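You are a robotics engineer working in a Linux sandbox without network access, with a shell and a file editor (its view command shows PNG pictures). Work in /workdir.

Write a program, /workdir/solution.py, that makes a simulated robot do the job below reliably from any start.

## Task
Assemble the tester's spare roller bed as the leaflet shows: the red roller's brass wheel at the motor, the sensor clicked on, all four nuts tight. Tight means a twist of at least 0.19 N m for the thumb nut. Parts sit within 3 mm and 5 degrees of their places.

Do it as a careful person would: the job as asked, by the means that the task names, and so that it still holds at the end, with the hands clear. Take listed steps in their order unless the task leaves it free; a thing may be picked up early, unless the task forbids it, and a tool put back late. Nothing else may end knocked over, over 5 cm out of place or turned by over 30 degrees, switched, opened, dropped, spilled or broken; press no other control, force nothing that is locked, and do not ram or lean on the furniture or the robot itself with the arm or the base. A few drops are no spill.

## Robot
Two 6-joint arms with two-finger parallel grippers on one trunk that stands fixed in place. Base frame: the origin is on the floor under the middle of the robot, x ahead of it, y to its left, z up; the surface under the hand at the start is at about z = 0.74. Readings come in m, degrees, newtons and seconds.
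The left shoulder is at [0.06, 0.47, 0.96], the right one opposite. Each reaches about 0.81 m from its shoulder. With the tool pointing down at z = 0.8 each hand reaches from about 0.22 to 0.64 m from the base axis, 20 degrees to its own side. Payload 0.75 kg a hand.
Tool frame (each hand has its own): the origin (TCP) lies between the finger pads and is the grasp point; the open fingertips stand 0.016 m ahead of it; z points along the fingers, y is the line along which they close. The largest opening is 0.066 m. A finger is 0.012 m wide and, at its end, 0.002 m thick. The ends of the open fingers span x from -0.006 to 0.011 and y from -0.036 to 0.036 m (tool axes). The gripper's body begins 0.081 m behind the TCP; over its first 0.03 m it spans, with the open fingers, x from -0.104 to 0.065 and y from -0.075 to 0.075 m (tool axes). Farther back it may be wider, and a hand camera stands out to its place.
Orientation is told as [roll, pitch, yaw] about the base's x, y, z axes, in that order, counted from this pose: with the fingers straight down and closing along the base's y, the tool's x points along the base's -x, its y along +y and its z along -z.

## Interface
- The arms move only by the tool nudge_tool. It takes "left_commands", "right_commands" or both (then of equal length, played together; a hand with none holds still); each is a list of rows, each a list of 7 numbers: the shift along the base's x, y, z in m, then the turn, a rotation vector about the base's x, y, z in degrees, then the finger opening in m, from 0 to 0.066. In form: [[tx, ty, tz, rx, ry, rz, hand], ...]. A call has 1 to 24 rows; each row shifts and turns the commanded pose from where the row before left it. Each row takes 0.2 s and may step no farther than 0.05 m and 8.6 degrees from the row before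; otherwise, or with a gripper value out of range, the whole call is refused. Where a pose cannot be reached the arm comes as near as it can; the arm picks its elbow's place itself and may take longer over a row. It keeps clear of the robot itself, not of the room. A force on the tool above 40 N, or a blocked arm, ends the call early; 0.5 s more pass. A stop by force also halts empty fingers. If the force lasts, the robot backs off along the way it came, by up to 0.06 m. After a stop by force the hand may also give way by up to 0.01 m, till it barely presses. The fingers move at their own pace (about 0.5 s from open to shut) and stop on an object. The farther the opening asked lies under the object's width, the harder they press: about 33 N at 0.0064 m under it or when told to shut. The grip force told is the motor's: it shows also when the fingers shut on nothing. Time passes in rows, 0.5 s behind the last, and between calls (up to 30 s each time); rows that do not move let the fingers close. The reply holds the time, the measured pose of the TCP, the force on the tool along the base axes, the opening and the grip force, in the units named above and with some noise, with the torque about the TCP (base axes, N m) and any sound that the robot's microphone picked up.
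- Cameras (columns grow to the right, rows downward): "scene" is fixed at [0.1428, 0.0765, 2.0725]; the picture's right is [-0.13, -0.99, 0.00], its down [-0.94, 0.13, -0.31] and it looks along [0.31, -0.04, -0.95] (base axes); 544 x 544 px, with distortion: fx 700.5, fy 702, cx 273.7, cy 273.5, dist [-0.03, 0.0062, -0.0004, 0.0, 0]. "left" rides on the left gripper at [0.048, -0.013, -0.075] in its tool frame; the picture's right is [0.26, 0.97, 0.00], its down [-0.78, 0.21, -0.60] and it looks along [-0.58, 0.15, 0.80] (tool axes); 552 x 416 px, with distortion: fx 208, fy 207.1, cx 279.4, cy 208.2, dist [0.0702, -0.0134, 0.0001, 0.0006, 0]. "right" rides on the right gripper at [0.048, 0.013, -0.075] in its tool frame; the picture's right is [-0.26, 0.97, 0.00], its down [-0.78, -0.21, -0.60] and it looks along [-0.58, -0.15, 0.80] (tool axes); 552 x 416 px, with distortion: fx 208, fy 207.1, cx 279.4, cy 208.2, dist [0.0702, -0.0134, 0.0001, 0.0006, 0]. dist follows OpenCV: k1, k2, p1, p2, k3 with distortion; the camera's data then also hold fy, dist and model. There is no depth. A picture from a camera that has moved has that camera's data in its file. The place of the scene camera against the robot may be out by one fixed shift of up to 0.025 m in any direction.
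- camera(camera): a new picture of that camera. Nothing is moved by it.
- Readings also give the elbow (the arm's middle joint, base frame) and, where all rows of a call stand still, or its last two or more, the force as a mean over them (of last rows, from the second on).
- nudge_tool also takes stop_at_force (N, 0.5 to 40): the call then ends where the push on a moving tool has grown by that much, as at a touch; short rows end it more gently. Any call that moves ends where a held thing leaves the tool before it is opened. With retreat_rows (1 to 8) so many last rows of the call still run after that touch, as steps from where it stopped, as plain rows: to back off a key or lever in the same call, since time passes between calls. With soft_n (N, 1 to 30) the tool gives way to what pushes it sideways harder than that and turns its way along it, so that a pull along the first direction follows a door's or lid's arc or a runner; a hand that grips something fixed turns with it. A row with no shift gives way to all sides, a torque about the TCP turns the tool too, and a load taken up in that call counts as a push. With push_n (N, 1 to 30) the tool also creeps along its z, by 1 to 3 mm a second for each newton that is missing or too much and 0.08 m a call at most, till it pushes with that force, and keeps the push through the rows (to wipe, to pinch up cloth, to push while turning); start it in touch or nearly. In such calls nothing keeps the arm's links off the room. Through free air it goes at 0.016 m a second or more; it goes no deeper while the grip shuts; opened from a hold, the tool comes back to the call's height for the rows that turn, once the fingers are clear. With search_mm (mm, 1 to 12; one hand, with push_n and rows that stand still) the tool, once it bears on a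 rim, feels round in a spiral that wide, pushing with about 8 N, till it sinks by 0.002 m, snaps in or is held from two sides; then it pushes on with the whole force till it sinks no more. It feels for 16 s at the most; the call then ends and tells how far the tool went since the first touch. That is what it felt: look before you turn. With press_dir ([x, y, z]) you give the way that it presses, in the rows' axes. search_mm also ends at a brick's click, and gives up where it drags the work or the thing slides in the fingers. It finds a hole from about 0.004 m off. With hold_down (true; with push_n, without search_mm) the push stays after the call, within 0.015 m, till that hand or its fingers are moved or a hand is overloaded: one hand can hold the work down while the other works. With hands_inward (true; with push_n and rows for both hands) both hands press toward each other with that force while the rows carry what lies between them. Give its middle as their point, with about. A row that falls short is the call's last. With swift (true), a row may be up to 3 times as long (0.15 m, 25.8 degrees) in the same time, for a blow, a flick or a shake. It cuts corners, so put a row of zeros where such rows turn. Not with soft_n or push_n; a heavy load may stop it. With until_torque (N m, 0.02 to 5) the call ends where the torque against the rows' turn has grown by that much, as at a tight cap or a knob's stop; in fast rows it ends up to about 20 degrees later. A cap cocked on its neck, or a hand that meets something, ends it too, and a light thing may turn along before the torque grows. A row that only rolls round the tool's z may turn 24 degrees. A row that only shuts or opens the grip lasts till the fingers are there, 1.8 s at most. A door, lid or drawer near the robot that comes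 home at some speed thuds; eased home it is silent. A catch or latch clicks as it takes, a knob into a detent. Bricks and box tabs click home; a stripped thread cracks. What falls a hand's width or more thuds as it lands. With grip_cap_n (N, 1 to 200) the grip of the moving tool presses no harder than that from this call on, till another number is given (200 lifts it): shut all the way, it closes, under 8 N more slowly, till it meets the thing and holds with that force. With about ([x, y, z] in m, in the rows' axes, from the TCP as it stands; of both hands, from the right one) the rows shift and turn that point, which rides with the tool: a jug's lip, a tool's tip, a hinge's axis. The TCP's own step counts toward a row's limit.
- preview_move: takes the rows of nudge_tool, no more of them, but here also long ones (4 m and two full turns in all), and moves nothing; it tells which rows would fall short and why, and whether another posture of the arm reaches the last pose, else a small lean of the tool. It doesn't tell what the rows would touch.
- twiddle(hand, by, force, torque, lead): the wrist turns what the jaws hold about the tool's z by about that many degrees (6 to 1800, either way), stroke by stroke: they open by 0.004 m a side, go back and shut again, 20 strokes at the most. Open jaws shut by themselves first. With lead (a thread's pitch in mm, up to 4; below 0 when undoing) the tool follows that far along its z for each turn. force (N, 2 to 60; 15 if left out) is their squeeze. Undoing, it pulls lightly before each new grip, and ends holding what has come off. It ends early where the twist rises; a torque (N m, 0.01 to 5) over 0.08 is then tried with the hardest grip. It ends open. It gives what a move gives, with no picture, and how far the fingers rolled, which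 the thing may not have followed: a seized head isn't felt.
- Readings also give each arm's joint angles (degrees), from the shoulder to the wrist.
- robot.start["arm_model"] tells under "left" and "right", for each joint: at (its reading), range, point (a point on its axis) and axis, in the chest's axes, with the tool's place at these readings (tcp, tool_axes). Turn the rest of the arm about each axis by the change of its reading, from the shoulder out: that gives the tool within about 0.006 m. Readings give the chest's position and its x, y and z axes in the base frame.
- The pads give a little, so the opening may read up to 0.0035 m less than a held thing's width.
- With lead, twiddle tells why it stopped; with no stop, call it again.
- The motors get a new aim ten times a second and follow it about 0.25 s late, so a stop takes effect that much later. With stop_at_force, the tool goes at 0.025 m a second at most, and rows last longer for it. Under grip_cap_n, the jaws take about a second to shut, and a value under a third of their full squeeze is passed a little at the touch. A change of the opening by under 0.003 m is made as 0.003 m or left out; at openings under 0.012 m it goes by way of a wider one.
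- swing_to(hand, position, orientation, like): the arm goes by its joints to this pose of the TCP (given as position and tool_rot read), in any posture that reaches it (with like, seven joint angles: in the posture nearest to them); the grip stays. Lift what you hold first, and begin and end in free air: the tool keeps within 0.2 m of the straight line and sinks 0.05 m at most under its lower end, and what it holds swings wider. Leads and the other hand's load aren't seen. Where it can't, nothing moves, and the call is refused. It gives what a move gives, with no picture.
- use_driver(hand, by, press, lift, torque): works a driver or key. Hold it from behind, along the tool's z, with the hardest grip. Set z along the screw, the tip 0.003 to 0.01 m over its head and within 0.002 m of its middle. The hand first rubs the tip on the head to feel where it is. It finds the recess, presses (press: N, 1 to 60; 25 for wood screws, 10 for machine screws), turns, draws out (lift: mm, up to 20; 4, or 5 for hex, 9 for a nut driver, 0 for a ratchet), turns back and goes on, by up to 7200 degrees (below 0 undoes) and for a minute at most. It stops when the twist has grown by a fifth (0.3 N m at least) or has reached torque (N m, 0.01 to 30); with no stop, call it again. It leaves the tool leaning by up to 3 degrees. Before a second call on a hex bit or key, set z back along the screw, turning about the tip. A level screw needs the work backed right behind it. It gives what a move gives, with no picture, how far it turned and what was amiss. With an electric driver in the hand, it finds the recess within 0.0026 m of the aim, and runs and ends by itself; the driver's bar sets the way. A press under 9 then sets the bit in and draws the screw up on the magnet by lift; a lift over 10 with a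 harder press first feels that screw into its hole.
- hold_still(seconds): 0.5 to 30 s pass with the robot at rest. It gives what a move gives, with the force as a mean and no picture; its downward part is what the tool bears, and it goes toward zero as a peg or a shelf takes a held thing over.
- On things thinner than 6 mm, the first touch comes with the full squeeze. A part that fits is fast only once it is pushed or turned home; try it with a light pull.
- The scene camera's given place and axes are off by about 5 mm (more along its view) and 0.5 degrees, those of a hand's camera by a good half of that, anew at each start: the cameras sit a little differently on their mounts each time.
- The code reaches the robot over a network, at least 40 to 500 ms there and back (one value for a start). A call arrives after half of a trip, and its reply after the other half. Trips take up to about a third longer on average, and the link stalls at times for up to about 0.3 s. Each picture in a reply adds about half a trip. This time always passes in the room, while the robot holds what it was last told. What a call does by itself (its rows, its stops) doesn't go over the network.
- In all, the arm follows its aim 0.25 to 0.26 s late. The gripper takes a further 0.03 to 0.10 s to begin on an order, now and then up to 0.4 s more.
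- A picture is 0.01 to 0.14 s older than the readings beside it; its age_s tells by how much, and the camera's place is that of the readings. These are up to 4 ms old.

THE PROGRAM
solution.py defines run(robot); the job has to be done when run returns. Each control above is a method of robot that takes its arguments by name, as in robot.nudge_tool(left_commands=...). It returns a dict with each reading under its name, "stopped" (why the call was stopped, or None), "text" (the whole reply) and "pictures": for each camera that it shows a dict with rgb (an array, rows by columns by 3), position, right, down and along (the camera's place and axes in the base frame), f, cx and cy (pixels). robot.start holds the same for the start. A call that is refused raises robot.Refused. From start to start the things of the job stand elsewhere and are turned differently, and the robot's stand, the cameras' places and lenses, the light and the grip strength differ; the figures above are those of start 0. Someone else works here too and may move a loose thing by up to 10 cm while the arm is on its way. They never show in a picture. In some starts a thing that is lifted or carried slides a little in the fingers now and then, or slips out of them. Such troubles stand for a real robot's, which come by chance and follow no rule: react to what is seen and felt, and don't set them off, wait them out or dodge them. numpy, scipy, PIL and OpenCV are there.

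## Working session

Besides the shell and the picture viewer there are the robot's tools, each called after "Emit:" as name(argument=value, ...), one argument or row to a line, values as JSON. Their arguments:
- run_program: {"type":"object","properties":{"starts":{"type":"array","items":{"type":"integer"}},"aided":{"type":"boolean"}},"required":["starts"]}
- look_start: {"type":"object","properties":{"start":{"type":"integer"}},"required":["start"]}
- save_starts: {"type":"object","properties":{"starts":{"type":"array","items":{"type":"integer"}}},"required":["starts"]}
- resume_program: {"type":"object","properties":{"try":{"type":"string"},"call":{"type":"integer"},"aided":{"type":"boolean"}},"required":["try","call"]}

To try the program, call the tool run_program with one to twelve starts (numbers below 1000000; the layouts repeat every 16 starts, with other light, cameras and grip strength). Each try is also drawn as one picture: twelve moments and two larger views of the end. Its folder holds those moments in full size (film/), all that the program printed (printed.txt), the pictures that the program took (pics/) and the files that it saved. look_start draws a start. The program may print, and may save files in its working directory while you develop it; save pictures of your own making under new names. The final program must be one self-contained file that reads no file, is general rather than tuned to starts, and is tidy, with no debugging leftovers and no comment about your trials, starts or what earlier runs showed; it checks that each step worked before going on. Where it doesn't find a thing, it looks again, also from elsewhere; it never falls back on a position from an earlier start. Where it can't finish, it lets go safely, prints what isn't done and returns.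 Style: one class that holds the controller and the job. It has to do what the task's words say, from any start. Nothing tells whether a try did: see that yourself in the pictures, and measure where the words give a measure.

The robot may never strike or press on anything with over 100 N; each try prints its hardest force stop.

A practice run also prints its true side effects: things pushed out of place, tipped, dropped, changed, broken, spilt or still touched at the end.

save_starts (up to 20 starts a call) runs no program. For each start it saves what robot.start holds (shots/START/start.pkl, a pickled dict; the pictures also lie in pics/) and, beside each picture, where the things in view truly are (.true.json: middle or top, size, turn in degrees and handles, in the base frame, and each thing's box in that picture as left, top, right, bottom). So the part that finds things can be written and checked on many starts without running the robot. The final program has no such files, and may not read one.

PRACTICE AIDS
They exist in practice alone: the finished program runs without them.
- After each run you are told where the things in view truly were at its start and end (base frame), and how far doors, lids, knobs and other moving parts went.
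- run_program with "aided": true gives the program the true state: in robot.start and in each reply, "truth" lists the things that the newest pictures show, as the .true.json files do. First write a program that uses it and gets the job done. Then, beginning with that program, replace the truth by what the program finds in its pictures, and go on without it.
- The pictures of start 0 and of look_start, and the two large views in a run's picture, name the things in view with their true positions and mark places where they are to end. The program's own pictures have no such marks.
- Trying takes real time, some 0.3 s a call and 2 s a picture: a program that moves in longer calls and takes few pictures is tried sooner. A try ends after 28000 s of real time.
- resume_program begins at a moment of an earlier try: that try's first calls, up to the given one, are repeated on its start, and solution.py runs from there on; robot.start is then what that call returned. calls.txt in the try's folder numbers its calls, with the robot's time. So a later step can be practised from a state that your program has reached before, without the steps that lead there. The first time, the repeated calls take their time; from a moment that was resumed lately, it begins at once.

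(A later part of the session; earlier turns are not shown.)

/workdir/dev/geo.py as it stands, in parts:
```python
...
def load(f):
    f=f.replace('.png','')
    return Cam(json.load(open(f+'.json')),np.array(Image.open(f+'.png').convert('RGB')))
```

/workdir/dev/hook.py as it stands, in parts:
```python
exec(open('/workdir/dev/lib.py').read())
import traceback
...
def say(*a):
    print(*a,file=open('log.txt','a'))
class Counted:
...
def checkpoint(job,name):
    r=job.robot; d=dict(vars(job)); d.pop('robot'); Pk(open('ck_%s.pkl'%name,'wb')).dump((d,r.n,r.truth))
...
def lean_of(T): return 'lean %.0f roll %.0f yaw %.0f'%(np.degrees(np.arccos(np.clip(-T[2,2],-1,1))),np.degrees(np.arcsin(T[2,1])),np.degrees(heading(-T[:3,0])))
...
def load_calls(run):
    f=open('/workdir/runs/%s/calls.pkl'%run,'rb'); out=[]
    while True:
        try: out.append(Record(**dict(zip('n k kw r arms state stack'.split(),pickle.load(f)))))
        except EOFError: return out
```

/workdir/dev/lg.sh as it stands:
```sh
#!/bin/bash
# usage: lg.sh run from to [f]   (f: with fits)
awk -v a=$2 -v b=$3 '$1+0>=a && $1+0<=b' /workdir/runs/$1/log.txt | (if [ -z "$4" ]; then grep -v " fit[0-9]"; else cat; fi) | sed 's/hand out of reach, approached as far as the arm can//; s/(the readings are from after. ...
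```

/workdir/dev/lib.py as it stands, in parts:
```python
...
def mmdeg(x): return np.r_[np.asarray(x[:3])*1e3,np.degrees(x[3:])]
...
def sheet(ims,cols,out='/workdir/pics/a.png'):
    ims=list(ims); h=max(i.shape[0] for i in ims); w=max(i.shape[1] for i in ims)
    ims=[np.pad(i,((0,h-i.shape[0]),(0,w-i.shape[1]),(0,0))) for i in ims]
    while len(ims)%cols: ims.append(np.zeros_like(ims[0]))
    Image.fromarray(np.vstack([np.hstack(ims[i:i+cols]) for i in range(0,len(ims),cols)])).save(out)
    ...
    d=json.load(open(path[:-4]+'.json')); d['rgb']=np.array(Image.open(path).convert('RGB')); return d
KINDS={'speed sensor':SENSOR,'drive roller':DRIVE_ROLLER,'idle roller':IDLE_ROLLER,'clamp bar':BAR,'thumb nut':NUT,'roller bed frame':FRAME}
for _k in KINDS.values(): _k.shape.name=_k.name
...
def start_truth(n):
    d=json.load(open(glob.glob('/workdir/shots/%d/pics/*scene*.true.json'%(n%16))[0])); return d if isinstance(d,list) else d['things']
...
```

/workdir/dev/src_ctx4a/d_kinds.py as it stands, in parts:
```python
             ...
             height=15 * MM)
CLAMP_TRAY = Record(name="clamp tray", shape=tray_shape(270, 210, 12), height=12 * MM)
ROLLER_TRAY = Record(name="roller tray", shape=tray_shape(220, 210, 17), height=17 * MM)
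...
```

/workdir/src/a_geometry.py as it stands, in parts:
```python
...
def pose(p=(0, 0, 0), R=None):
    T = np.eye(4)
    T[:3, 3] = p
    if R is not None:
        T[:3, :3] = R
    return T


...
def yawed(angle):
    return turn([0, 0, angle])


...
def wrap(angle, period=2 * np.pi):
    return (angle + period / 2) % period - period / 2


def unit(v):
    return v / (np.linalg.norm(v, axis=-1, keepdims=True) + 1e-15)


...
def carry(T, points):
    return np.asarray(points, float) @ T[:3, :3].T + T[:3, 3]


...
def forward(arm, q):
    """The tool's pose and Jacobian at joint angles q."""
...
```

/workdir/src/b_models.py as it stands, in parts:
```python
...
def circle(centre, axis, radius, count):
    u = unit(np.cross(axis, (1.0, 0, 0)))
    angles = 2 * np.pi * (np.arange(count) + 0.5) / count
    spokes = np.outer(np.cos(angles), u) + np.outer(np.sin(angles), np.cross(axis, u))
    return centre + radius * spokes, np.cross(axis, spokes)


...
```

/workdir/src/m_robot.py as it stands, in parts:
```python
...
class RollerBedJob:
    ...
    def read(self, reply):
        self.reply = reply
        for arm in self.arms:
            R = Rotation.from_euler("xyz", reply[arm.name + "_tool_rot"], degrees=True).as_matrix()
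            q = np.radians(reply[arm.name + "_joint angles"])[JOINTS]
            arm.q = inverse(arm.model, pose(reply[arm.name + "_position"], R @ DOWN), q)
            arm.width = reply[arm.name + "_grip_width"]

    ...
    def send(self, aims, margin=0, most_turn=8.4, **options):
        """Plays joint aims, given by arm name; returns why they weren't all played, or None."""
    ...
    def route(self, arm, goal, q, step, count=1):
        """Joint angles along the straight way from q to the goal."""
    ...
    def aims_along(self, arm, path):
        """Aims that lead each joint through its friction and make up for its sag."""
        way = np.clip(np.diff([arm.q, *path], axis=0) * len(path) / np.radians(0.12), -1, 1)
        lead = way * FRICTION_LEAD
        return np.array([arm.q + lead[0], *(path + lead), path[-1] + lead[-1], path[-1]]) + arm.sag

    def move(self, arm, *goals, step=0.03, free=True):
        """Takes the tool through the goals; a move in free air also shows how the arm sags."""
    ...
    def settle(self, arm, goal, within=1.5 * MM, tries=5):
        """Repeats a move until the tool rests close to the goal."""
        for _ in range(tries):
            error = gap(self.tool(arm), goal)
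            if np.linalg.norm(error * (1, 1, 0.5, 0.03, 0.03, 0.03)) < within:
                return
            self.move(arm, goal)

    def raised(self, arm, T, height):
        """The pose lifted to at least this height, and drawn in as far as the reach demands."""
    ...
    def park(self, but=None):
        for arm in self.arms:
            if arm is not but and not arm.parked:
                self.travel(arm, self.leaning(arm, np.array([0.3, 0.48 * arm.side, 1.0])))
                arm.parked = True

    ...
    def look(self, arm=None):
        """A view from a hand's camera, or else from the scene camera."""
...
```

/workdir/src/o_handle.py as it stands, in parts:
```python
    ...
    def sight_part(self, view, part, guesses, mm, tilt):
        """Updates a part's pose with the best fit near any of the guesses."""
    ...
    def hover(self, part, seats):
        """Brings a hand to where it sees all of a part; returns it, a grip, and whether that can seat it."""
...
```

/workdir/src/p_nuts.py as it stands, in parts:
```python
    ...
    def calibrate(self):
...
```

View /workdir/pics/a.png

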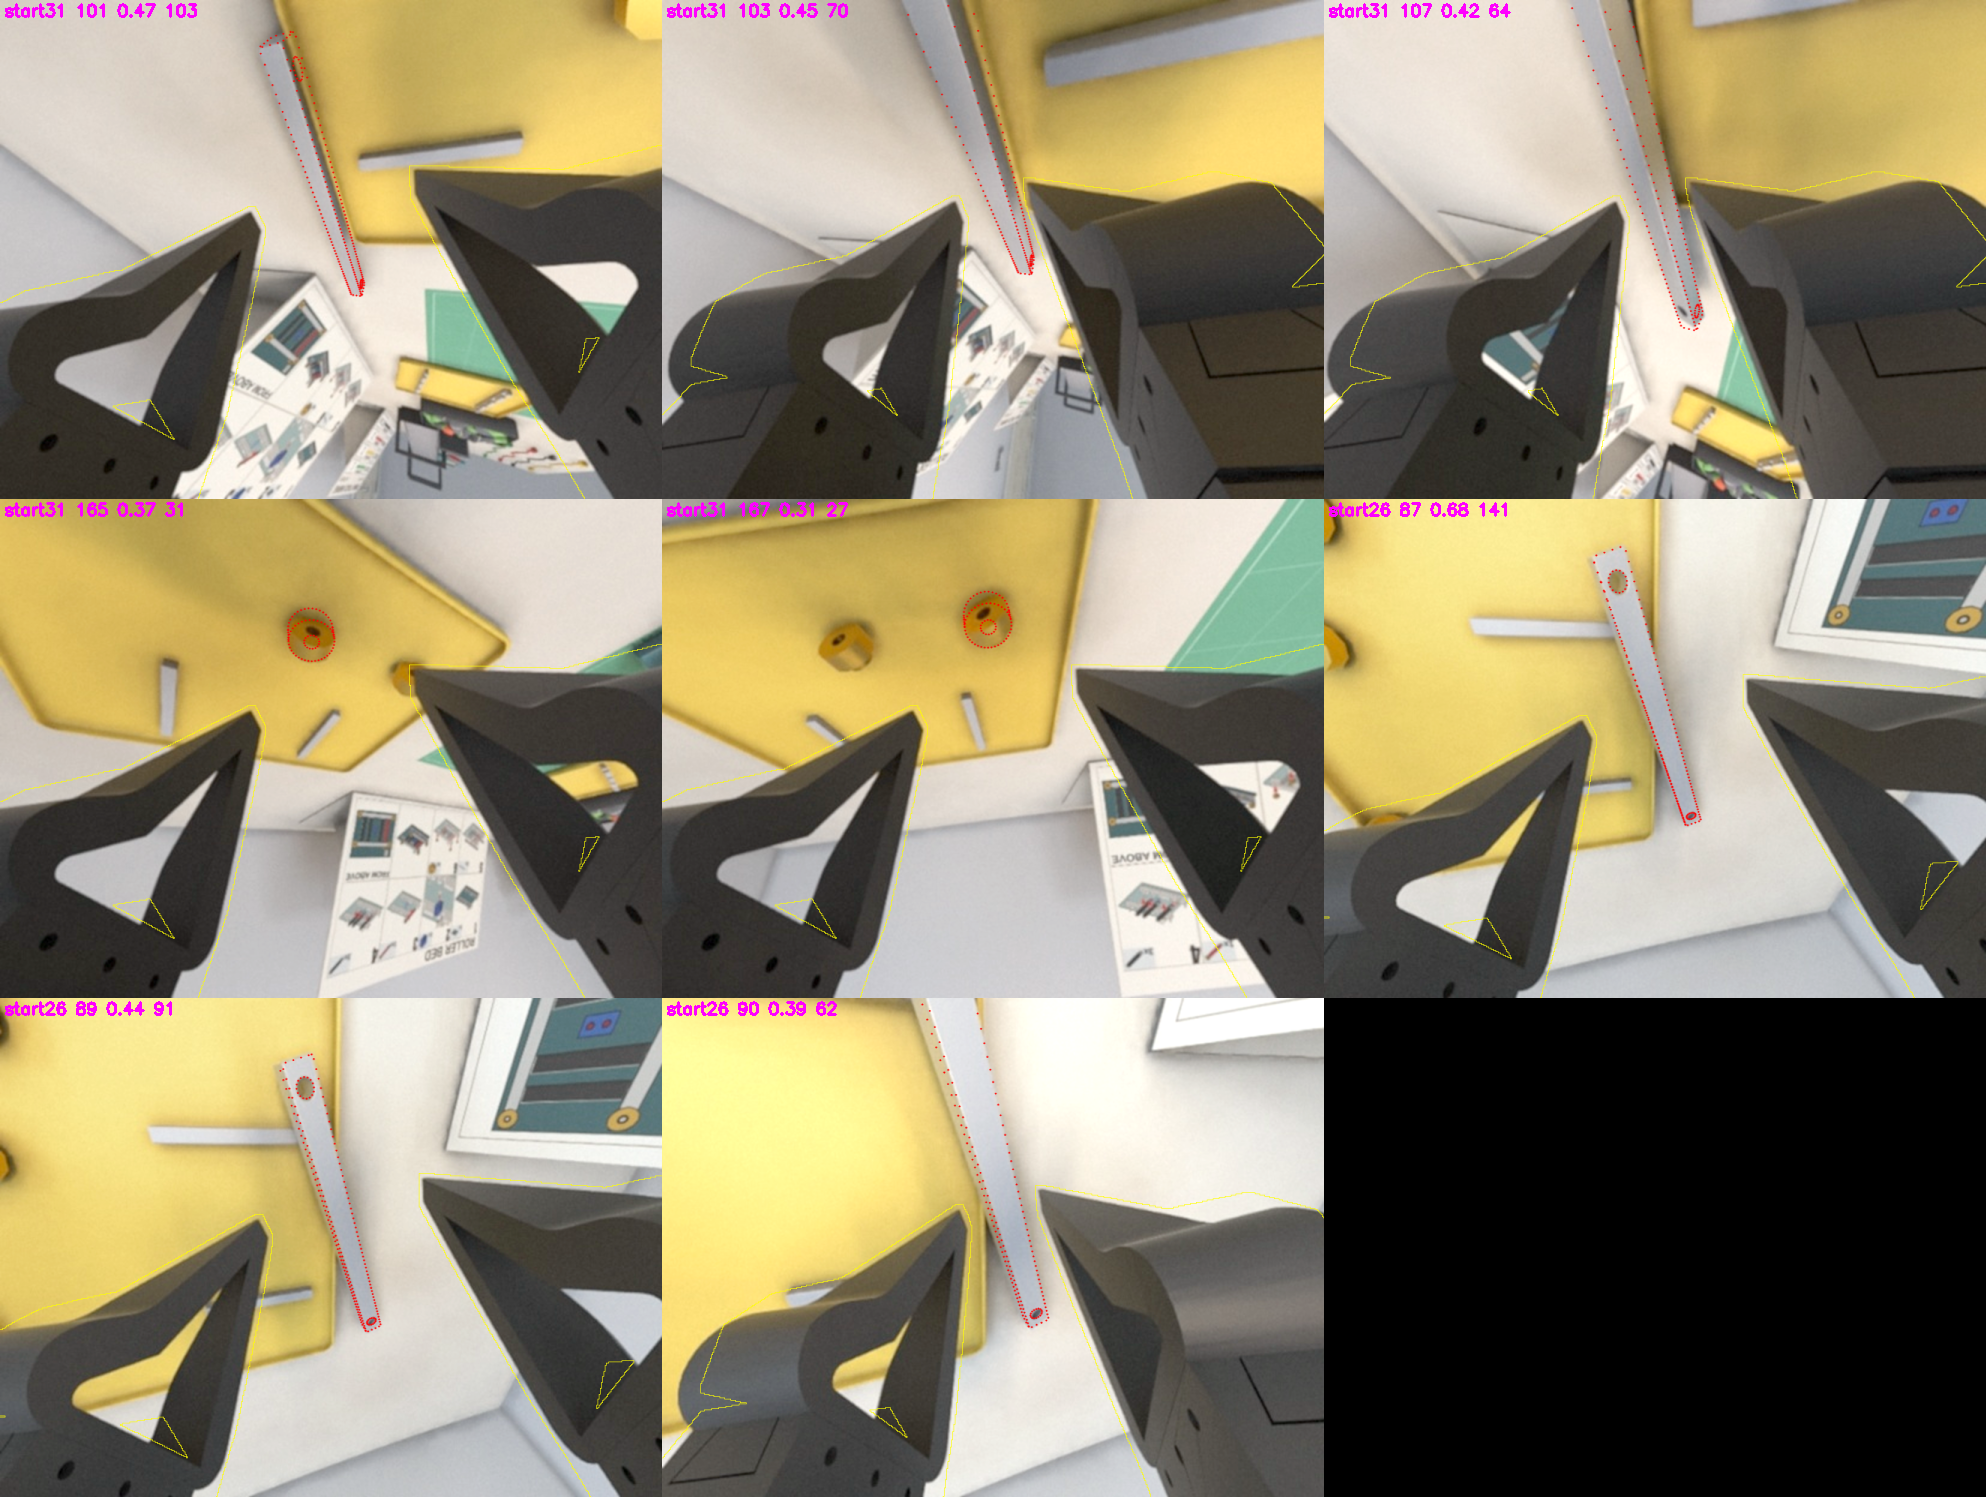

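```bash
cd /workdir; cat > dev/t50.py <<'EOF'
exec(open('/workdir/dev/lib.py').read())
import matplotlib; matplotlib.use('Agg')
EOF
python3 -c "import matplotlib" 2>&1; cat > dev/t50.py <<'EOF'
exec(open('/workdir/dev/lib.py').read())
ims=[]
for n in range(16):
    tr=start_truth(n)
    tray=[o for o in tr if o['name']=='clamp tray'][0]
    im=np.full((330,420,3),255,np.uint8)
    P=lambda p:(int(-p[1]*1e3*0.8-40),int(330-(p[0]-0.36)*1e3*0.8))
    def box(o,size,col):
        T=pose(o['centre'],yawed(np.radians(o['yaw']))); c=carry(T,np.array([(1,1,0),(1,-1,0),(-1,-1,0),(-1,1,0)])*np.array([*size,0])/2)
        cv2.polylines(im,[np.array([P(p) for p in c])],True,col,1,cv2.LINE_AA)
    box(tray,tray['size'][:2],(200,160,0))
    s=''
    for o in tr:
        if o['name']=='clamp bar':
            box(o,(0.22,0.012 if o['tilt']>60 else 0.016),(0,0,200)); T=pose(tray['centre'],yawed(np.radians(tray['yaw'])))
            s+=' | %s yaw %.0f tilt %.0f z %.0f'%((carry(inv(T),o['centre'])[:2]*1e3).round(),wrap(o['yaw']-tray['yaw'],180),o['tilt'],o['centre'][2]*1e3)
            cv2.putText(im,'%.0f/%.0f'%(o['tilt'],o['centre'][2]*1e3-740),P(o['centre']),0,.45,(0,0,0),1)
        if o['name']=='thumb nut': cv2.circle(im,P(o['centre']),10,(200,100,0),1)
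        if o['name']=='speed sensor': box(o,o['size'][:2],(0,100,255))
    for r in (0.55,0.6,0.65,0.7): cv2.circle(im,P((0.06,-0.47)),int(r*800),(200,200,200),1)
    cv2.putText(im,str(n),(5,20),0,.7,(255,0,0),2); ims.append(im)
    print(n,tray['size'],s)
sheet(ims,4)
EOF
python3 dev/t50.py; python3 - <<'EOF'
import json,glob
d=json.load(open(glob.glob('/workdir/shots/15/pics/*scene*.true.json')[0]))
for o in (d if isinstance(d,list) else d['things']):
    if 'clamp' in o['name']: print(o)
EOF
```

```text
Traceback (most recent call last):
  File "<string>", line 1, in <module>
    import matplotlib
ModuleNotFoundError: No module named 'matplotlib'
0 [0.27, 0.21, 0.012]  | [ 0. 20.] yaw 0 tilt 0 z 758 | [-16. 101.] yaw 18 tilt 0 z 758
1 [0.27, 0.21, 0.012]  | [ 0. 20.] yaw 0 tilt 0 z 758 | [ 0. 70.] yaw 0 tilt 0 z 758
2 [0.27, 0.21, 0.012]  | [ 0. 20.] yaw 0 tilt 0 z 758 | [ 0. 70.] yaw 0 tilt 0 z 758
3 [0.27, 0.21, 0.012]  | [ 0. 20.] yaw 0 tilt 0 z 758 | [-124.   99.] yaw -8 tilt 0 z 758
4 [0.27, 0.21, 0.012]  | [29. 12.] yaw 1 tilt 0 z 758 | [ 25. 115.] yaw -22 tilt 12 z 756
5 [0.27, 0.21, 0.012]  | [-21.  14.] yaw 7 tilt 0 z 758 | [ 0. 70.] yaw 0 tilt 0 z 758
6 [0.27, 0.21, 0.012]  | [ 0. 20.] yaw 0 tilt 0 z 758 | [ 0. 70.] yaw 0 tilt 0 z 758
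7 [0.27, 0.21, 0.012]  | [ 0. 20.] yaw 0 tilt 0 z 758 | [65. 82.] yaw -9 tilt 0 z 758
8 [0.27, 0.21, 0.012]  | [ 0. 20.] yaw 0 tilt 0 z 758 | [ 0. 70.] yaw 0 tilt 0 z 758
9 [0.27, 0.21, 0.012]  | [ 0. 20.] yaw 0 tilt 0 z 758 | [-18.  95.] yaw 0 tilt 14 z 755
10 [0.27, 0.21, 0.012]  | [112.  17.] yaw 2 tilt 0 z 758 | [ 11. 110.] yaw 18 tilt 15 z 757
11 [0.27, 0.21, 0.012]  | [-41.   9.] yaw 5 tilt 0 z 758 | [ 0. 70.] yaw 0 tilt 0 z 758
12 [0.27, 0.21, 0.012]  | [61.  7.] yaw 15 tilt 0 z 758 | [ -4. 123.] yaw -3 tilt 0 z 746
13 [0.27, 0.21, 0.012]  | [151. -95.] yaw 87 tilt 90 z 748 | [ 82. 109.] yaw -35 tilt 9 z 757
14 [0.27, 0.21, 0.012]  | [32. 17.] yaw -11 tilt 0 z 758 | [53. 96.] yaw -12 tilt 0 z 758
15 [0.27, 0.21, 0.012]  | [ 0. 20.] yaw 0 tilt 0 z 758 | [-105.  115.] yaw -2 tilt 90 z 748
{'name': 'clamp bar', 'centre': [0.58, -0.335, 0.758], 'size': [0.22, 0.016, 0.012], 'yaw': -90.0, 'tilt': 0, 'foot_top_z': [0.752, 0.764], 'box': [270, 143, 317, 212]}
{'name': 'clamp bar', 'centre': [0.675, -0.23, 0.748], 'size': [0.22, 0.016, 0.012], 'yaw': -92.0, 'tilt': 90, 'foot_top_z': [0.74, 0.756], 'box': [207, 162, 261, 233]}
{'name': 'clamp tray', 'centre': [0.56, -0.335, 0.746], 'size': [0.27, 0.21, 0.012], 'yaw': -90.0, 'tilt': 0, 'foot_top_z': [0.74, 0.752], 'box': [235, 132, 360, 241]}
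```

View /workdir/pics/a.png

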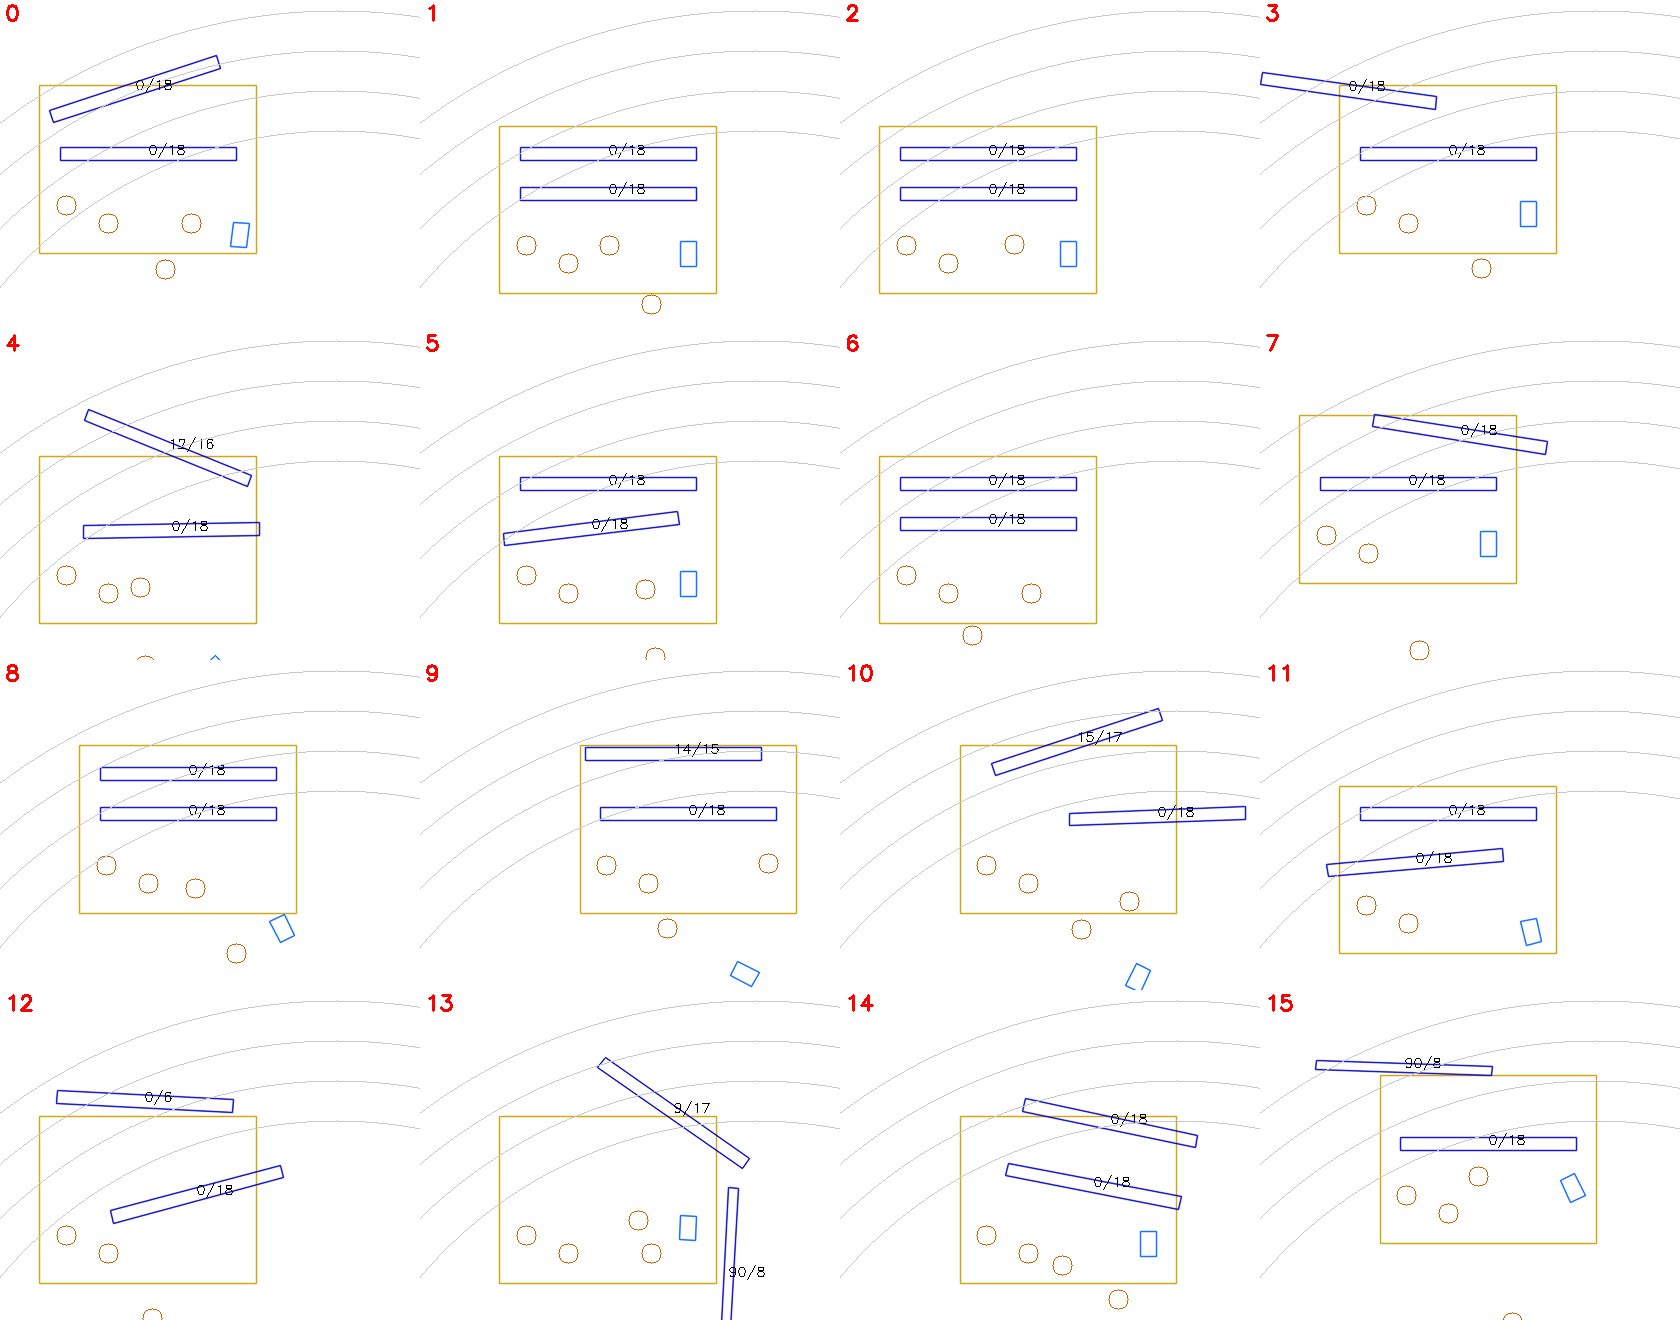

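```bash
cd /workdir; cp -r src dev/src_ctx7a; cat > dev/x1.py <<'EOF'
exec(open('/workdir/dev/hook.py').read())
def bars(j):
    j.look()
    for o in j.robot.truth:
        if o['name'] in('clamp bar','clamp tray'): say('   TRUE',o['name'],o['centre'],o['yaw'],o['tilt'])
def slide(self, arm, part, grip, way, force):
    corners = carry(part.T, part.kind.shape.solids[0])
    tool = pose(R=(part.T @ grip)[:3, :3])
    low=np.array((0.005*np.sign(-tool[2,0])+0.002,0,0.016))
    goal = pose((*corners.mean(0)[:2], np.sort(corners[:, 2])[4:].mean())) @ tool @ pose(-low)
    arm.opening=0
    self.move(arm, self.raised(arm,pose(UP * 0.025) @ goal,0))
    self.settle(arm, pose(UP * 0.008) @ goal)
    self.move(arm, pose(UP * -0.002) @ goal, step=0.004, free=False)
    say('touch',mmdeg(gap(goal,self.tool(arm))),self.reply[arm.name+'_force'],lean_of(goal))
    path = self.route(arm, pose(0.025 * way) @ self.tool(arm), arm.q, 0.004)
    give = -forward(arm.model, arm.q)[1][2] / STIFFNESS
    self.send({arm.name: self.aims_along(arm, path) + force * give})
    say('slid',mmdeg(gap(goal,self.tool(arm))),self.reply[arm.name+'_force'])
    self.look(arm)
    self.move(arm, self.raised(arm,pose(UP * 0.03) @ self.tool(arm),0), step=0.01)
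def run(robot):
    global JOB
    JOB=j=RollerBedJob(Counted(robot)); j.calibrate(); bars(j); checkpoint(j,'cal')
    low=[o for o in j.robot.truth if o['name']=='clamp bar' and o['centre'][2]<0.75][0]
    part=min((p for p in j.parts if p.kind is BAR),key=lambda p:np.linalg.norm(p.T[:3,3]-low['centre']))
    seats=[LEAFLET[5][1]]
    view=j.look(j.hover(part,seats)[0])
    j.sight_part(view, part, [part.footing @ s for s in BAR.stances], (6, 6, 5), BAR.tilt)
    arm,grip,direct=j.hover(part,seats)
    j.sight_part(j.look(arm), part, [part.T], 3, BAR.tilt)
    tray=[o for o in j.robot.truth if o['name']=='clamp tray'][0]
    way=unit(np.cross(part.T[:3,0],UP)); way*=np.sign(way@(part.T[:3,3]-tray['centre']))
    slide(j,arm,part,grip,way,6)
    j.park(); bars(j)
EOF
echo "exec(open('/workdir/dev/x1.py').read())" > solution.py
```

```text
(no output)
```

Emit:
run_program(
  starts=[28,29,31],
  aided=true,
)

```text
start 28: the program ran to its end; ended at 80 s after 37 calls; force stops 0; side effects: none; picture: runs/038_start28/film.png
truly, at the start (base frame, m): roller bed frame middle [0.537, 0.038, 0.77], turned 10.0 degrees; drive roller middle [0.561, 0.272, 0.759], turned -93.0 degrees; idle roller middle [0.559, 0.368, 0.759], turned -93.0 degrees; idle roller middle [0.556, 0.321, 0.759], turned -93.0 degrees; idle roller middle [0.551, 0.225, 0.759], turned -93.0 degrees; clamp bar middle [0.517, -0.296, 0.758], turned -75.0 degrees; clamp bar middle [0.633, -0.231, 0.746], turned 87.0 degrees; speed sensor middle [0.307, -0.311, 0.752], turned 171.0 degrees; thumb nut middle [0.465, -0.133, 0.751], turned 90.0 degrees; thumb nut middle [0.443, -0.185, 0.751], turned 90.0 degrees; thumb nut middle [0.309, -0.236, 0.747], turned 48.0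 degrees; thumb nut middle [0.362, -0.24, 0.747], turned 172.0 degrees; clamp tray middle [0.51, -0.235, 0.746], turned -90.0 degrees; roller tray middle [0.555, 0.296, 0.748], turned -93.0 degrees; roller bed leaflet middle [0.795, 0.124, 0.873], turned -91.0 degrees
truly, at the end (base frame, m): roller bed frame middle [0.537, 0.038, 0.77], turned 10.0 degrees; drive roller middle [0.561, 0.272, 0.759], turned -93.0 degrees; idle roller middle [0.559, 0.368, 0.759], turned -93.0 degrees; idle roller middle [0.556, 0.321, 0.759], turned -93.0 degrees; idle roller middle [0.551, 0.225, 0.759], turned -93.0 degrees; clamp bar middle [0.517, -0.296, 0.758], turned -75.0 degrees; clamp bar middle [0.655, -0.228, 0.746], turned 86.0 degrees; speed sensor middle [0.307, -0.311, 0.752], turned 171.0 degrees; thumb nut middle [0.465, -0.133, 0.751], turned 90.0 degrees; thumb nut middle [0.443, -0.185, 0.751], turned 90.0 degrees; thumb nut middle [0.309, -0.236, 0.747], turned 48.0 degrees; thumb nut middle [0.362, -0.24, 0.747], turned 172.0 degrees; playmat middle [0.486, 0.562, 0.76], its own corners [[0.415, 0.656, 0.745], [0.433, 0.478, 0.746], [0.558, 0.467, 0.778], [0.546, 0.656, 0.745]], 29% lying open; mat tray middle [0.485, 0.565, 0.757], turned -90.0 degrees; roller tray middle [0.555, 0.296, 0.748], turned -93.0 degrees; clamp tray middle [0.51, -0.235, 0.746], turned -90.0 degrees

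start 29: the program crashed; ended at 53 s after 24 calls; force stops 0; side effects: none; picture: runs/038_start29/film.png
truly, at the start (base frame, m): roller bed frame middle [0.489, -0.004, 0.77], turned -94.0 degrees; drive roller middle [0.556, 0.26, 0.759], turned -89.0 degrees; idle roller middle [0.546, 0.356, 0.759], turned -89.0 degrees; idle roller middle [0.547, 0.308, 0.759], turned -89.0 degrees; idle roller middle [0.549, 0.212, 0.759], turned -89.0 degrees; clamp bar middle [0.415, -0.436, 0.748], turned 177.0 degrees; clamp bar middle [0.619, -0.367, 0.757], turned -125.0 degrees; speed sensor middle [0.475, -0.385, 0.756], turned -94.0 degrees; thumb nut middle [0.465, -0.183, 0.751], turned 90.0 degrees; thumb nut middle [0.443, -0.235, 0.751], turned 90.0 degrees; thumb nut middle [0.485, -0.323, 0.751], turned 11.0 degrees; thumb nut middle [0.443, -0.339, 0.751], turned 90.0 degrees; clamp tray middle [0.51, -0.285, 0.746], turned -90.0 degrees
truly, at the end (base frame, m): roller bed frame middle [0.489, -0.004, 0.77], turned -94.0 degrees; drive roller middle [0.556, 0.26, 0.759], turned -89.0 degrees; idle roller middle [0.546, 0.356, 0.759], turned -89.0 degrees; idle roller middle [0.547, 0.308, 0.759], turned -89.0 degrees; idle roller middle [0.549, 0.212, 0.759], turned -89.0 degrees; clamp bar middle [0.415, -0.436, 0.748], turned 177.0 degrees; clamp bar middle [0.619, -0.367, 0.757], turned -125.0 degrees; speed sensor middle [0.475, -0.385, 0.756], turned -94.0 degrees; thumb nut middle [0.465, -0.183, 0.751], turned 90.0 degrees; thumb nut middle [0.443, -0.235, 0.751], turned 90.0 degrees; thumb nut middle [0.485, -0.323, 0.751], turned 11.0 degrees; thumb nut middle [0.443, -0.339, 0.751], turned 90.0 degrees; playmat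 middle [0.486, 0.512, 0.76], its own corners [[0.415, 0.606, 0.745], [0.432, 0.429, 0.746], [0.558, 0.417, 0.778], [0.546, 0.606, 0.745]], 29% lying open; mat tray middle [0.485, 0.515, 0.757], turned -90.0 degrees; clamp tray middle [0.51, -0.285, 0.746], turned -90.0 degrees; roller tray middle [0.548, 0.283, 0.748], turned -89.0 degrees
Traceback (most recent call last):
  File "<string>", line 26, in run
ValueError: min() iterable argument is empty

start 31: the program ran to its end; ended at 84 s after 38 calls; force stops 0; side effects: none; picture: runs/038_start31/film.png
truly, at the start (base frame, m): roller bed frame middle [0.466, -0.052, 0.77], turned 86.0 degrees; drive roller middle [0.569, 0.202, 0.759], turned -98.0 degrees; idle roller middle [0.575, 0.299, 0.759], turned -98.0 degrees; idle roller middle [0.568, 0.251, 0.759], turned -98.0 degrees; idle roller middle [0.555, 0.156, 0.759], turned -98.0 degrees; clamp bar middle [0.58, -0.335, 0.758], turned -90.0 degrees; clamp bar middle [0.675, -0.23, 0.748], turned -92.0 degrees; speed sensor middle [0.525, -0.441, 0.756], turned 116.0 degrees; thumb nut middle [0.515, -0.233, 0.751], turned 90.0 degrees; thumb nut middle [0.493, -0.285, 0.751], turned 90.0 degrees; thumb nut middle [0.539, -0.323, 0.751], turned -146.0 degrees; thumb nut middle [0.357, -0.366, 0.747], turned 138.0 degrees; clamp tray middle [0.56, -0.335, 0.746], turned -90.0 degrees; roller tray middle [0.565, 0.226, 0.748], turned -98.0 degrees
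truly, at the end (base frame, m): roller bed frame middle [0.466, -0.052, 0.77], turned 86.0 degrees; drive roller middle [0.569, 0.202, 0.759], turned -98.0 degrees; idle roller middle [0.575, 0.299, 0.759], turned -98.0 degrees; idle roller middle [0.568, 0.251, 0.759], turned -98.0 degrees; idle roller middle [0.555, 0.156, 0.759], turned -98.0 degrees; clamp bar middle [0.58, -0.335, 0.758], turned -90.0 degrees; clamp bar middle [0.687, -0.23, 0.748], turned -94.0 degrees; speed sensor middle [0.525, -0.441, 0.756], turned 116.0 degrees; thumb nut middle [0.515, -0.233, 0.751], turned 90.0 degrees; thumb nut middle [0.493, -0.285, 0.751], turned 90.0 degrees; thumb nut middle [0.539, -0.323, 0.751], turned -146.0 degrees; thumb nut middle [0.357, -0.366, 0.747], turned 138.0 degrees; playmat middle [0.536, 0.462, 0.76], its own corners [[0.465, 0.556, 0.745], [0.483, 0.378, 0.746], [0.608, 0.367, 0.778], [0.596, 0.556, 0.745]], 29% lying open; mat tray middle [0.535, 0.465, 0.757], turned -90.0 degrees; clamp tray middle [0.56, -0.335, 0.746], turned -90.0 degrees
```

```bash
cd /workdir; for s in 28 29 31; do grep -v " fit" runs/038_start$s/log.txt | tail -12 | cut -c1-250; done; grep spot_parts runs/037_start29/log.txt | cut -c1-250; dev/lg.sh 037_start29 0 2000 | grep -A4 "clamp bar" | head -40
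```

```text
0 calibrate ====
7   find_frame -> [0.53 0.01 0.18]
22   find_frame -> [0.54 0.02 0.19]
23   spot_parts -> scene ssor(310 -313 1.67) rler(555 275 1.42) iler(551 323 1.57) iler(547 227 1.53) iler(557 371 1.46) cbar(630 -222 1.64) cbar(522 -297 1.54) tnut(310 -234 1.80) tnut(363 -238 1.79) tnut(465 -132 1.78) tnut(444 -184 1.77)
   TRUE clamp bar [0.517, -0.296, 0.758] -75.0 0
   TRUE clamp bar [0.633, -0.231, 0.746] 87.0 0
   TRUE clamp tray [0.51, -0.235, 0.746] -90.0 0
touch [ 2.43  0.23  0.71  0.18 -0.43 -0.12] [-0.1, -0.1, 3.6] lean 24 roll -24 yaw 88
slid [23.78  3.25  0.57  0.85  0.25 -0.34] [3.5, 2.6, 8.7]
   TRUE clamp bar [0.517, -0.296, 0.758] -75.0 0
   TRUE clamp bar [0.655, -0.228, 0.746] 86.0 0
   TRUE clamp tray [0.51, -0.235, 0.746] -90.0 0
0 calibrate ====
7   find_frame -> [ 0.48  0.01 -1.64]
22   find_frame -> [ 0.47  0.   -1.64]
23   spot_parts -> scene rler(552 267 1.33) iler(553 218 1.51) iler(549 362 1.48) iler(549 314 1.45) tnut(485 -319 1.62) tnut(465 -179 1.56) tnut(443 -231 1.50) tnut(443 -335 1.46)
   TRUE clamp bar [0.415, -0.436, 0.748] 177.0 90
   TRUE clamp bar [0.619, -0.367, 0.757] -125.0 9
   TRUE clamp tray [0.51, -0.285, 0.746] -90.0 0
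0 calibrate ====
7   find_frame -> [ 0.46 -0.07  1.5 ]
22   find_frame -> [ 0.49 -0.05  1.5 ]
23   spot_parts -> scene ssor(533 -442 1.67) rler(568 205 1.48) iler(575 253 1.46) iler(582 300 1.42) iler(562 157 1.40) cbar(589 -336 1.62) cbar(675 -228 1.31) tnut(363 -364 1.92) tnut(500 -284 1.70) tnut(522 -232 1.66) tnut(546 -322 1.66)
   TRUE clamp bar [0.58, -0.335, 0.758] -90.0 0
   TRUE clamp bar [0.675, -0.23, 0.748] -92.0 90
   TRUE clamp tray [0.56, -0.335, 0.746] -90.0 0
touch [ 0.88 -0.04  1.67  0.07  0.01  0.03] [-1.0, -0.4, 0.6] lean 30 roll -18 yaw 96
slid [37.86 -6.85 49.66 -0.73 -3.81  0.2 ] [-2.1, -0.3, -1.8]
   TRUE clamp bar [0.58, -0.335, 0.758] -90.0 0
   TRUE clamp bar [0.687, -0.23, 0.748] -94.0 90
   TRUE clamp tray [0.56, -0.335, 0.746] -90.0 0
23   spot_parts -> scene rler(551 266 1.33) iler(553 218 1.51) iler(549 362 1.49) iler(549 314 1.47) tnut(485 -319 1.61) tnut(466 -179 1.56) tnut(443 -231 1.48) tnut(443 -335 1.42)
44   spot_parts -> scene rler(551 266 1.33) iler(553 218 1.51) iler(549 362 1.49) iler(549 314 1.47) tnut(485 -319 1.61) tnut(466 -179 1.56) tnut(443 -231 1.48) tnut(443 -335 1.42)
46   spot_parts -> right rler(551 266 1.33) iler(553 218 1.51) iler(549 362 1.49) iler(549 314 1.47) tnut(485 -319 1.61) tnut(466 -179 1.56) tnut(443 -231 1.48) tnut(443 -335 1.42)
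48   spot_parts -> right rler(551 266 1.33) iler(553 218 1.51) iler(549 362 1.49) iler(549 314 1.47) tnut(485 -319 1.61) tnut(466 -179 1.56) tnut(443 -231 1.48) tnut(443 -335 1.42) ssor(475 -381 1.59)
164   spot_parts -> scene tnut(485 -319 1.61) tnut(466 -179 1.56) tnut(443 -231 1.48) tnut(443 -335 1.42)
166   spot_parts -> right tnut(485 -319 1.61) tnut(466 -179 1.56) tnut(443 -231 1.48) tnut(443 -335 1.42)
168   spot_parts -> right tnut(485 -319 1.61) tnut(466 -179 1.56) tnut(443 -231 1.48) tnut(443 -335 1.42) cbar(621 -366 1.49)
195   spot_parts -> scene tnut(485 -319 1.61) tnut(466 -179 1.56) tnut(443 -231 1.48) tnut(443 -335 1.42)
197   spot_parts -> right tnut(485 -319 1.61) tnut(466 -179 1.56) tnut(443 -231 1.48) tnut(443 -335 1.42)
199   spot_parts -> right tnut(485 -319 1.61) tnut(466 -179 1.56) tnut(443 -231 1.48) tnut(443 -335 1.42)
201   spot_parts -> right tnut(485 -319 1.61) tnut(466 -179 1.56) tnut(443 -231 1.48) tnut(443 -335 1.42) cbar(411 -438 1.52)
220   spot_parts -> scene tnut(487 -321 1.62) tnut(466 -181 1.57) tnut(445 -233 1.51) tnut(445 -337 1.45)
221   spot_parts -> scene tnut(487 -321 1.62) tnut(466 -181 1.57) tnut(445 -233 1.51) tnut(445 -337 1.45)
223   spot_parts -> right tnut(487 -321 1.62) tnut(466 -181 1.57) tnut(445 -233 1.51) tnut(445 -337 1.45)
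225   spot_parts -> right tnut(487 -321 1.62) tnut(466 -181 1.57) tnut(445 -233 1.51) tnut(445 -337 1.45)
227   spot_parts -> right tnut(487 -321 1.62) tnut(466 -181 1.57) tnut(445 -233 1.51) tnut(445 -337 1.45) cbar(438 -428 1.40)
244   spot_parts -> scene tnut(487 -321 1.62) tnut(466 -181 1.57) tnut(445 -233 1.53) tnut(445 -336 1.41)
245   spot_parts -> scene tnut(487 -321 1.62) tnut(466 -181 1.57) tnut(445 -233 1.53) tnut(445 -336 1.41)
247   spot_parts -> right tnut(487 -321 1.62) tnut(466 -181 1.57) tnut(445 -233 1.53) tnut(445 -336 1.41)
249   spot_parts -> right tnut(487 -321 1.62) tnut(466 -181 1.57) tnut(445 -233 1.53) tnut(445 -336 1.41)
251   spot_parts -> right tnut(487 -321 1.62) tnut(466 -181 1.57) tnut(445 -233 1.53) tnut(445 -336 1.41) cbar(432 -434 1.53)
162 fit_part ==== clamp bar [ 0. 61.] t284
164 spot_parts -> scene tnut(485 -319 1.61) tnut(466 -179 1.56) tnut(443 -231 1.48) tnut(443 -335 1.42)
166 spot_parts -> right tnut(485 -319 1.61) tnut(466 -179 1.56) tnut(443 -231 1.48) tnut(443 -335 1.42)
168 spot_parts -> right tnut(485 -319 1.61) tnut(466 -179 1.56) tnut(443 -231 1.48) tnut(443 -335 1.42) cbar(621 -366 1.49)
171 pick right [ 621.77 -362.61 759.42] tilt 3 lean 3 roll -0 yaw 56
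--
193 fit_part ==== clamp bar [ 0. -61.] t338
195 spot_parts -> scene tnut(485 -319 1.61) tnut(466 -179 1.56) tnut(443 -231 1.48) tnut(443 -335 1.42)
197 spot_parts -> right tnut(485 -319 1.61) tnut(466 -179 1.56) tnut(443 -231 1.48) tnut(443 -335 1.42)
199 spot_parts -> right tnut(485 -319 1.61) tnut(466 -179 1.56) tnut(443 -231 1.48) tnut(443 -335 1.42)
201 spot_parts -> right tnut(485 -319 1.61) tnut(466 -179 1.56) tnut(443 -231 1.48) tnut(443 -335 1.42) cbar(411 -438 1.52)
--
 TRUE clamp bar [ -0. -62.5 33. ] yaw 0 tilt 0
 TRUE clamp bar [-1. 61.5 33. ] yaw 0 tilt 0
 TRUE speed sensor [-0. -0.5 12. ] yaw 0 tilt 0
 TRUE thumb nut [-98. 60.5 46. ] yaw -147 tilt 0
 TRUE thumb nut [ 98. -61.5 46. ] yaw -104 tilt 0
 TRUE thumb nut [-98. -61.5 46. ] yaw 169 tilt 0
```

```bash
cd /workdir; grep -l "left the tool\|slipped" runs/03*/log.txt; grep -h -B1 -A6 "left the tool" runs/037_start2[12]/log.txt runs/034*/log.txt | grep -v " fit" | cut -c1-260 | head -70
```

```text
runs/032_start2/log.txt
runs/034_start14/log.txt
runs/034_start5/log.txt
runs/037_start21/log.txt
runs/037_start22/log.txt
runs/037_start30/log.txt
36 STOPPED stopped in row 8 (right hand): the held thing left the tool; the commanded pose is now the measured one ['persist', 'bring_frame_near', 'pull_frame', 'send']
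46   find_frame -> [ 0.39  0.02 -3.04]
46   best_spot -> [ 0.39  0.02 -3.04] [ 0.36 -0.   -3.14] 56.6
--
141 STOPPED stopped in row 6 (left hand): the held thing left the tool; the commanded pose is now the measured one ['fit_part', 'pick', 'move', 'send']
143 SETBACK in move : stopped in row 6 (left hand): the held thing left the tool; the commanded pose is now the measured one
143 recover  t282
148   find_frame -> [0.36 0.   3.28]
149   spot_parts -> scene iler(550 330 1.60) iler(550 281 1.59) iler(547 183 1.56) cbar(522 -271 1.70) cbar(578 -293 1.62) tnut(359 -346 1.88) tnut(444 -337 1.82) tnut(440 -240 1.72) tnut(462 -189 1.46)
--
118 STOPPED stopped in row 8 (left hand): the held thing left the tool; the commanded pose is now the measured one ['fit_part', 'travel', 'move', 'send']
120 SETBACK in move : stopped in row 8 (left hand): the held thing left the tool; the commanded pose is now the measured one
120 recover  t271
125   find_frame -> [ 0.33  0.02 -1.55]
126   spot_parts -> scene iler(471 259 1.58) iler(432 309 1.52) cbar(529 -238 1.63) cbar(579 -238 1.61) tnut(441 -187 1.86) tnut(441 -291 1.86) tnut(388 -215 1.85) tnut(463 -135 1.79)
--
129 STOPPED stopped in row 6 (left hand): the held thing left the tool; the commanded pose is now the measured one
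129 SETBACK in move : stopped in row 6 (left hand): the held thing left the tool; the commanded pose is now the measured one
129 recover  t256
135   find_frame -> [ 0.35 -0.03 -0.01]
136   spot_parts -> scene rler(546 210 1.59) iler(556 163 1.43) iler(540 258 1.42) iler(533 306 1.42) cbar(533 -360 1.67) cbar(608 -378 1.40) tnut(448 -278 1.77) tnut(390 -388 1.75) tnut(433 -321 1.70) tnut(470 -227 1.65)
--
37 STOPPED stopped in row 9 (right hand): the held thing left the tool; the commanded pose is now the measured one
37 TEXT left hand out of reach, approached as far as the arm can: row 9 (row 9: the arm would meet the robot's body; short by 0.006 m and 1.0 degrees)
45   find_frame -> [ 0.37  0.   -2.99]
45   best_spot -> [ 0.37  0.   -2.99] [ 0.35 -0.03 -3.04] 33.9
--
340 STOPPED stopped in row 5 (right hand): the held thing left the tool; the commanded pose is now the measured one
340 SETBACK in move : stopped in row 5 (right hand): the held thing left the tool; the commanded pose is now the measured one
340 recover  t660
345   find_frame -> [ 0.35 -0.02  3.34]
346   spot_parts -> scene cbar(299 -326 1.72) tnut(442 -337 1.89) tnut(356 -349 1.84) tnut(461 -188 1.70) tnut(438 -240 1.64)
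--
742 STOPPED stopped in row 6 (right hand): the held thing left the tool; the commanded pose is now the measured one
742 SETBACK in move : stopped in row 6 (right hand): the held thing left the tool; the commanded pose is now the measured one
742 recover  t1434
747   find_frame -> [ 0.36 -0.03  3.24]
748   spot_parts -> scene tnut(418 -231 1.27)
```

```bash
cd /workdir; cat > dev/t51.py <<'EOF'
exec(open('/workdir/dev/hook.py').read())
for d in sorted(glob.glob('/workdir/runs/03[47]_start*')):
    run=os.path.basename(d)
    if not os.path.exists(d+'/calls.pkl'): continue
    prev={}; out=[]
    for c in load_calls(run):
        if c.k=='camera': continue
        for s in('left','right'):
            w=c.r[s+'_grip_width']; f=c.r[s+'_grasp_force']; 
            if s in prev and prev[s][0]>0.008 and prev[s][1]>10 and w<prev[s][0]-0.003: out.append('%d %s %s w %.1f->%.1f from %s to %s stop=%s'%(c.n,s,'/'.join(c.stack[-5:-1]),prev[s][0]*1e3,w*1e3,np.round(prev[s][2],2),np.round(c.r[s+'_position'],2),str(c.r['stopped'])[:30]))
            prev[s]=(w,f,c.r[s+'_position'])
    print(run); [print('   ',o) for o in out[:6]]
EOF
python3 dev/t51.py
```

```text
037_start16
037_start18
037_start19
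037_start21
    36 right assemble/persist/bring_frame_near/pull_frame w 34.5->0.0 from [ 0.32 -0.01  0.79] to [ 0.25 -0.07  0.78] stop=stopped in row 8 (right hand):
    141 left <lambda>/fit_part/pick/move w 19.1->0.0 from [0.55 0.19 0.77] to [0.55 0.19 0.8 ] stop=stopped in row 6 (left hand): 
037_start22
    118 left <lambda>/fit_part/travel/move w 19.0->0.0 from [0.47 0.35 0.8 ] to [0.4  0.18 0.86] stop=stopped in row 8 (left hand): 
037_start24
037_start25
037_start26
037_start28
037_start29
037_start30
    39 left assemble/persist/bring_frame_near/pull_frame w 34.7->0.0 from [0.38 0.01 0.79] to [0.29 0.07 0.8 ] stop=stopped in row 10 (left hand):
037_start31
    315 right fit_part/set_down/travel/move w 14.3->0.0 from [ 0.67 -0.24  0.79] to [ 0.35 -0.3   0.86] stop=None
```

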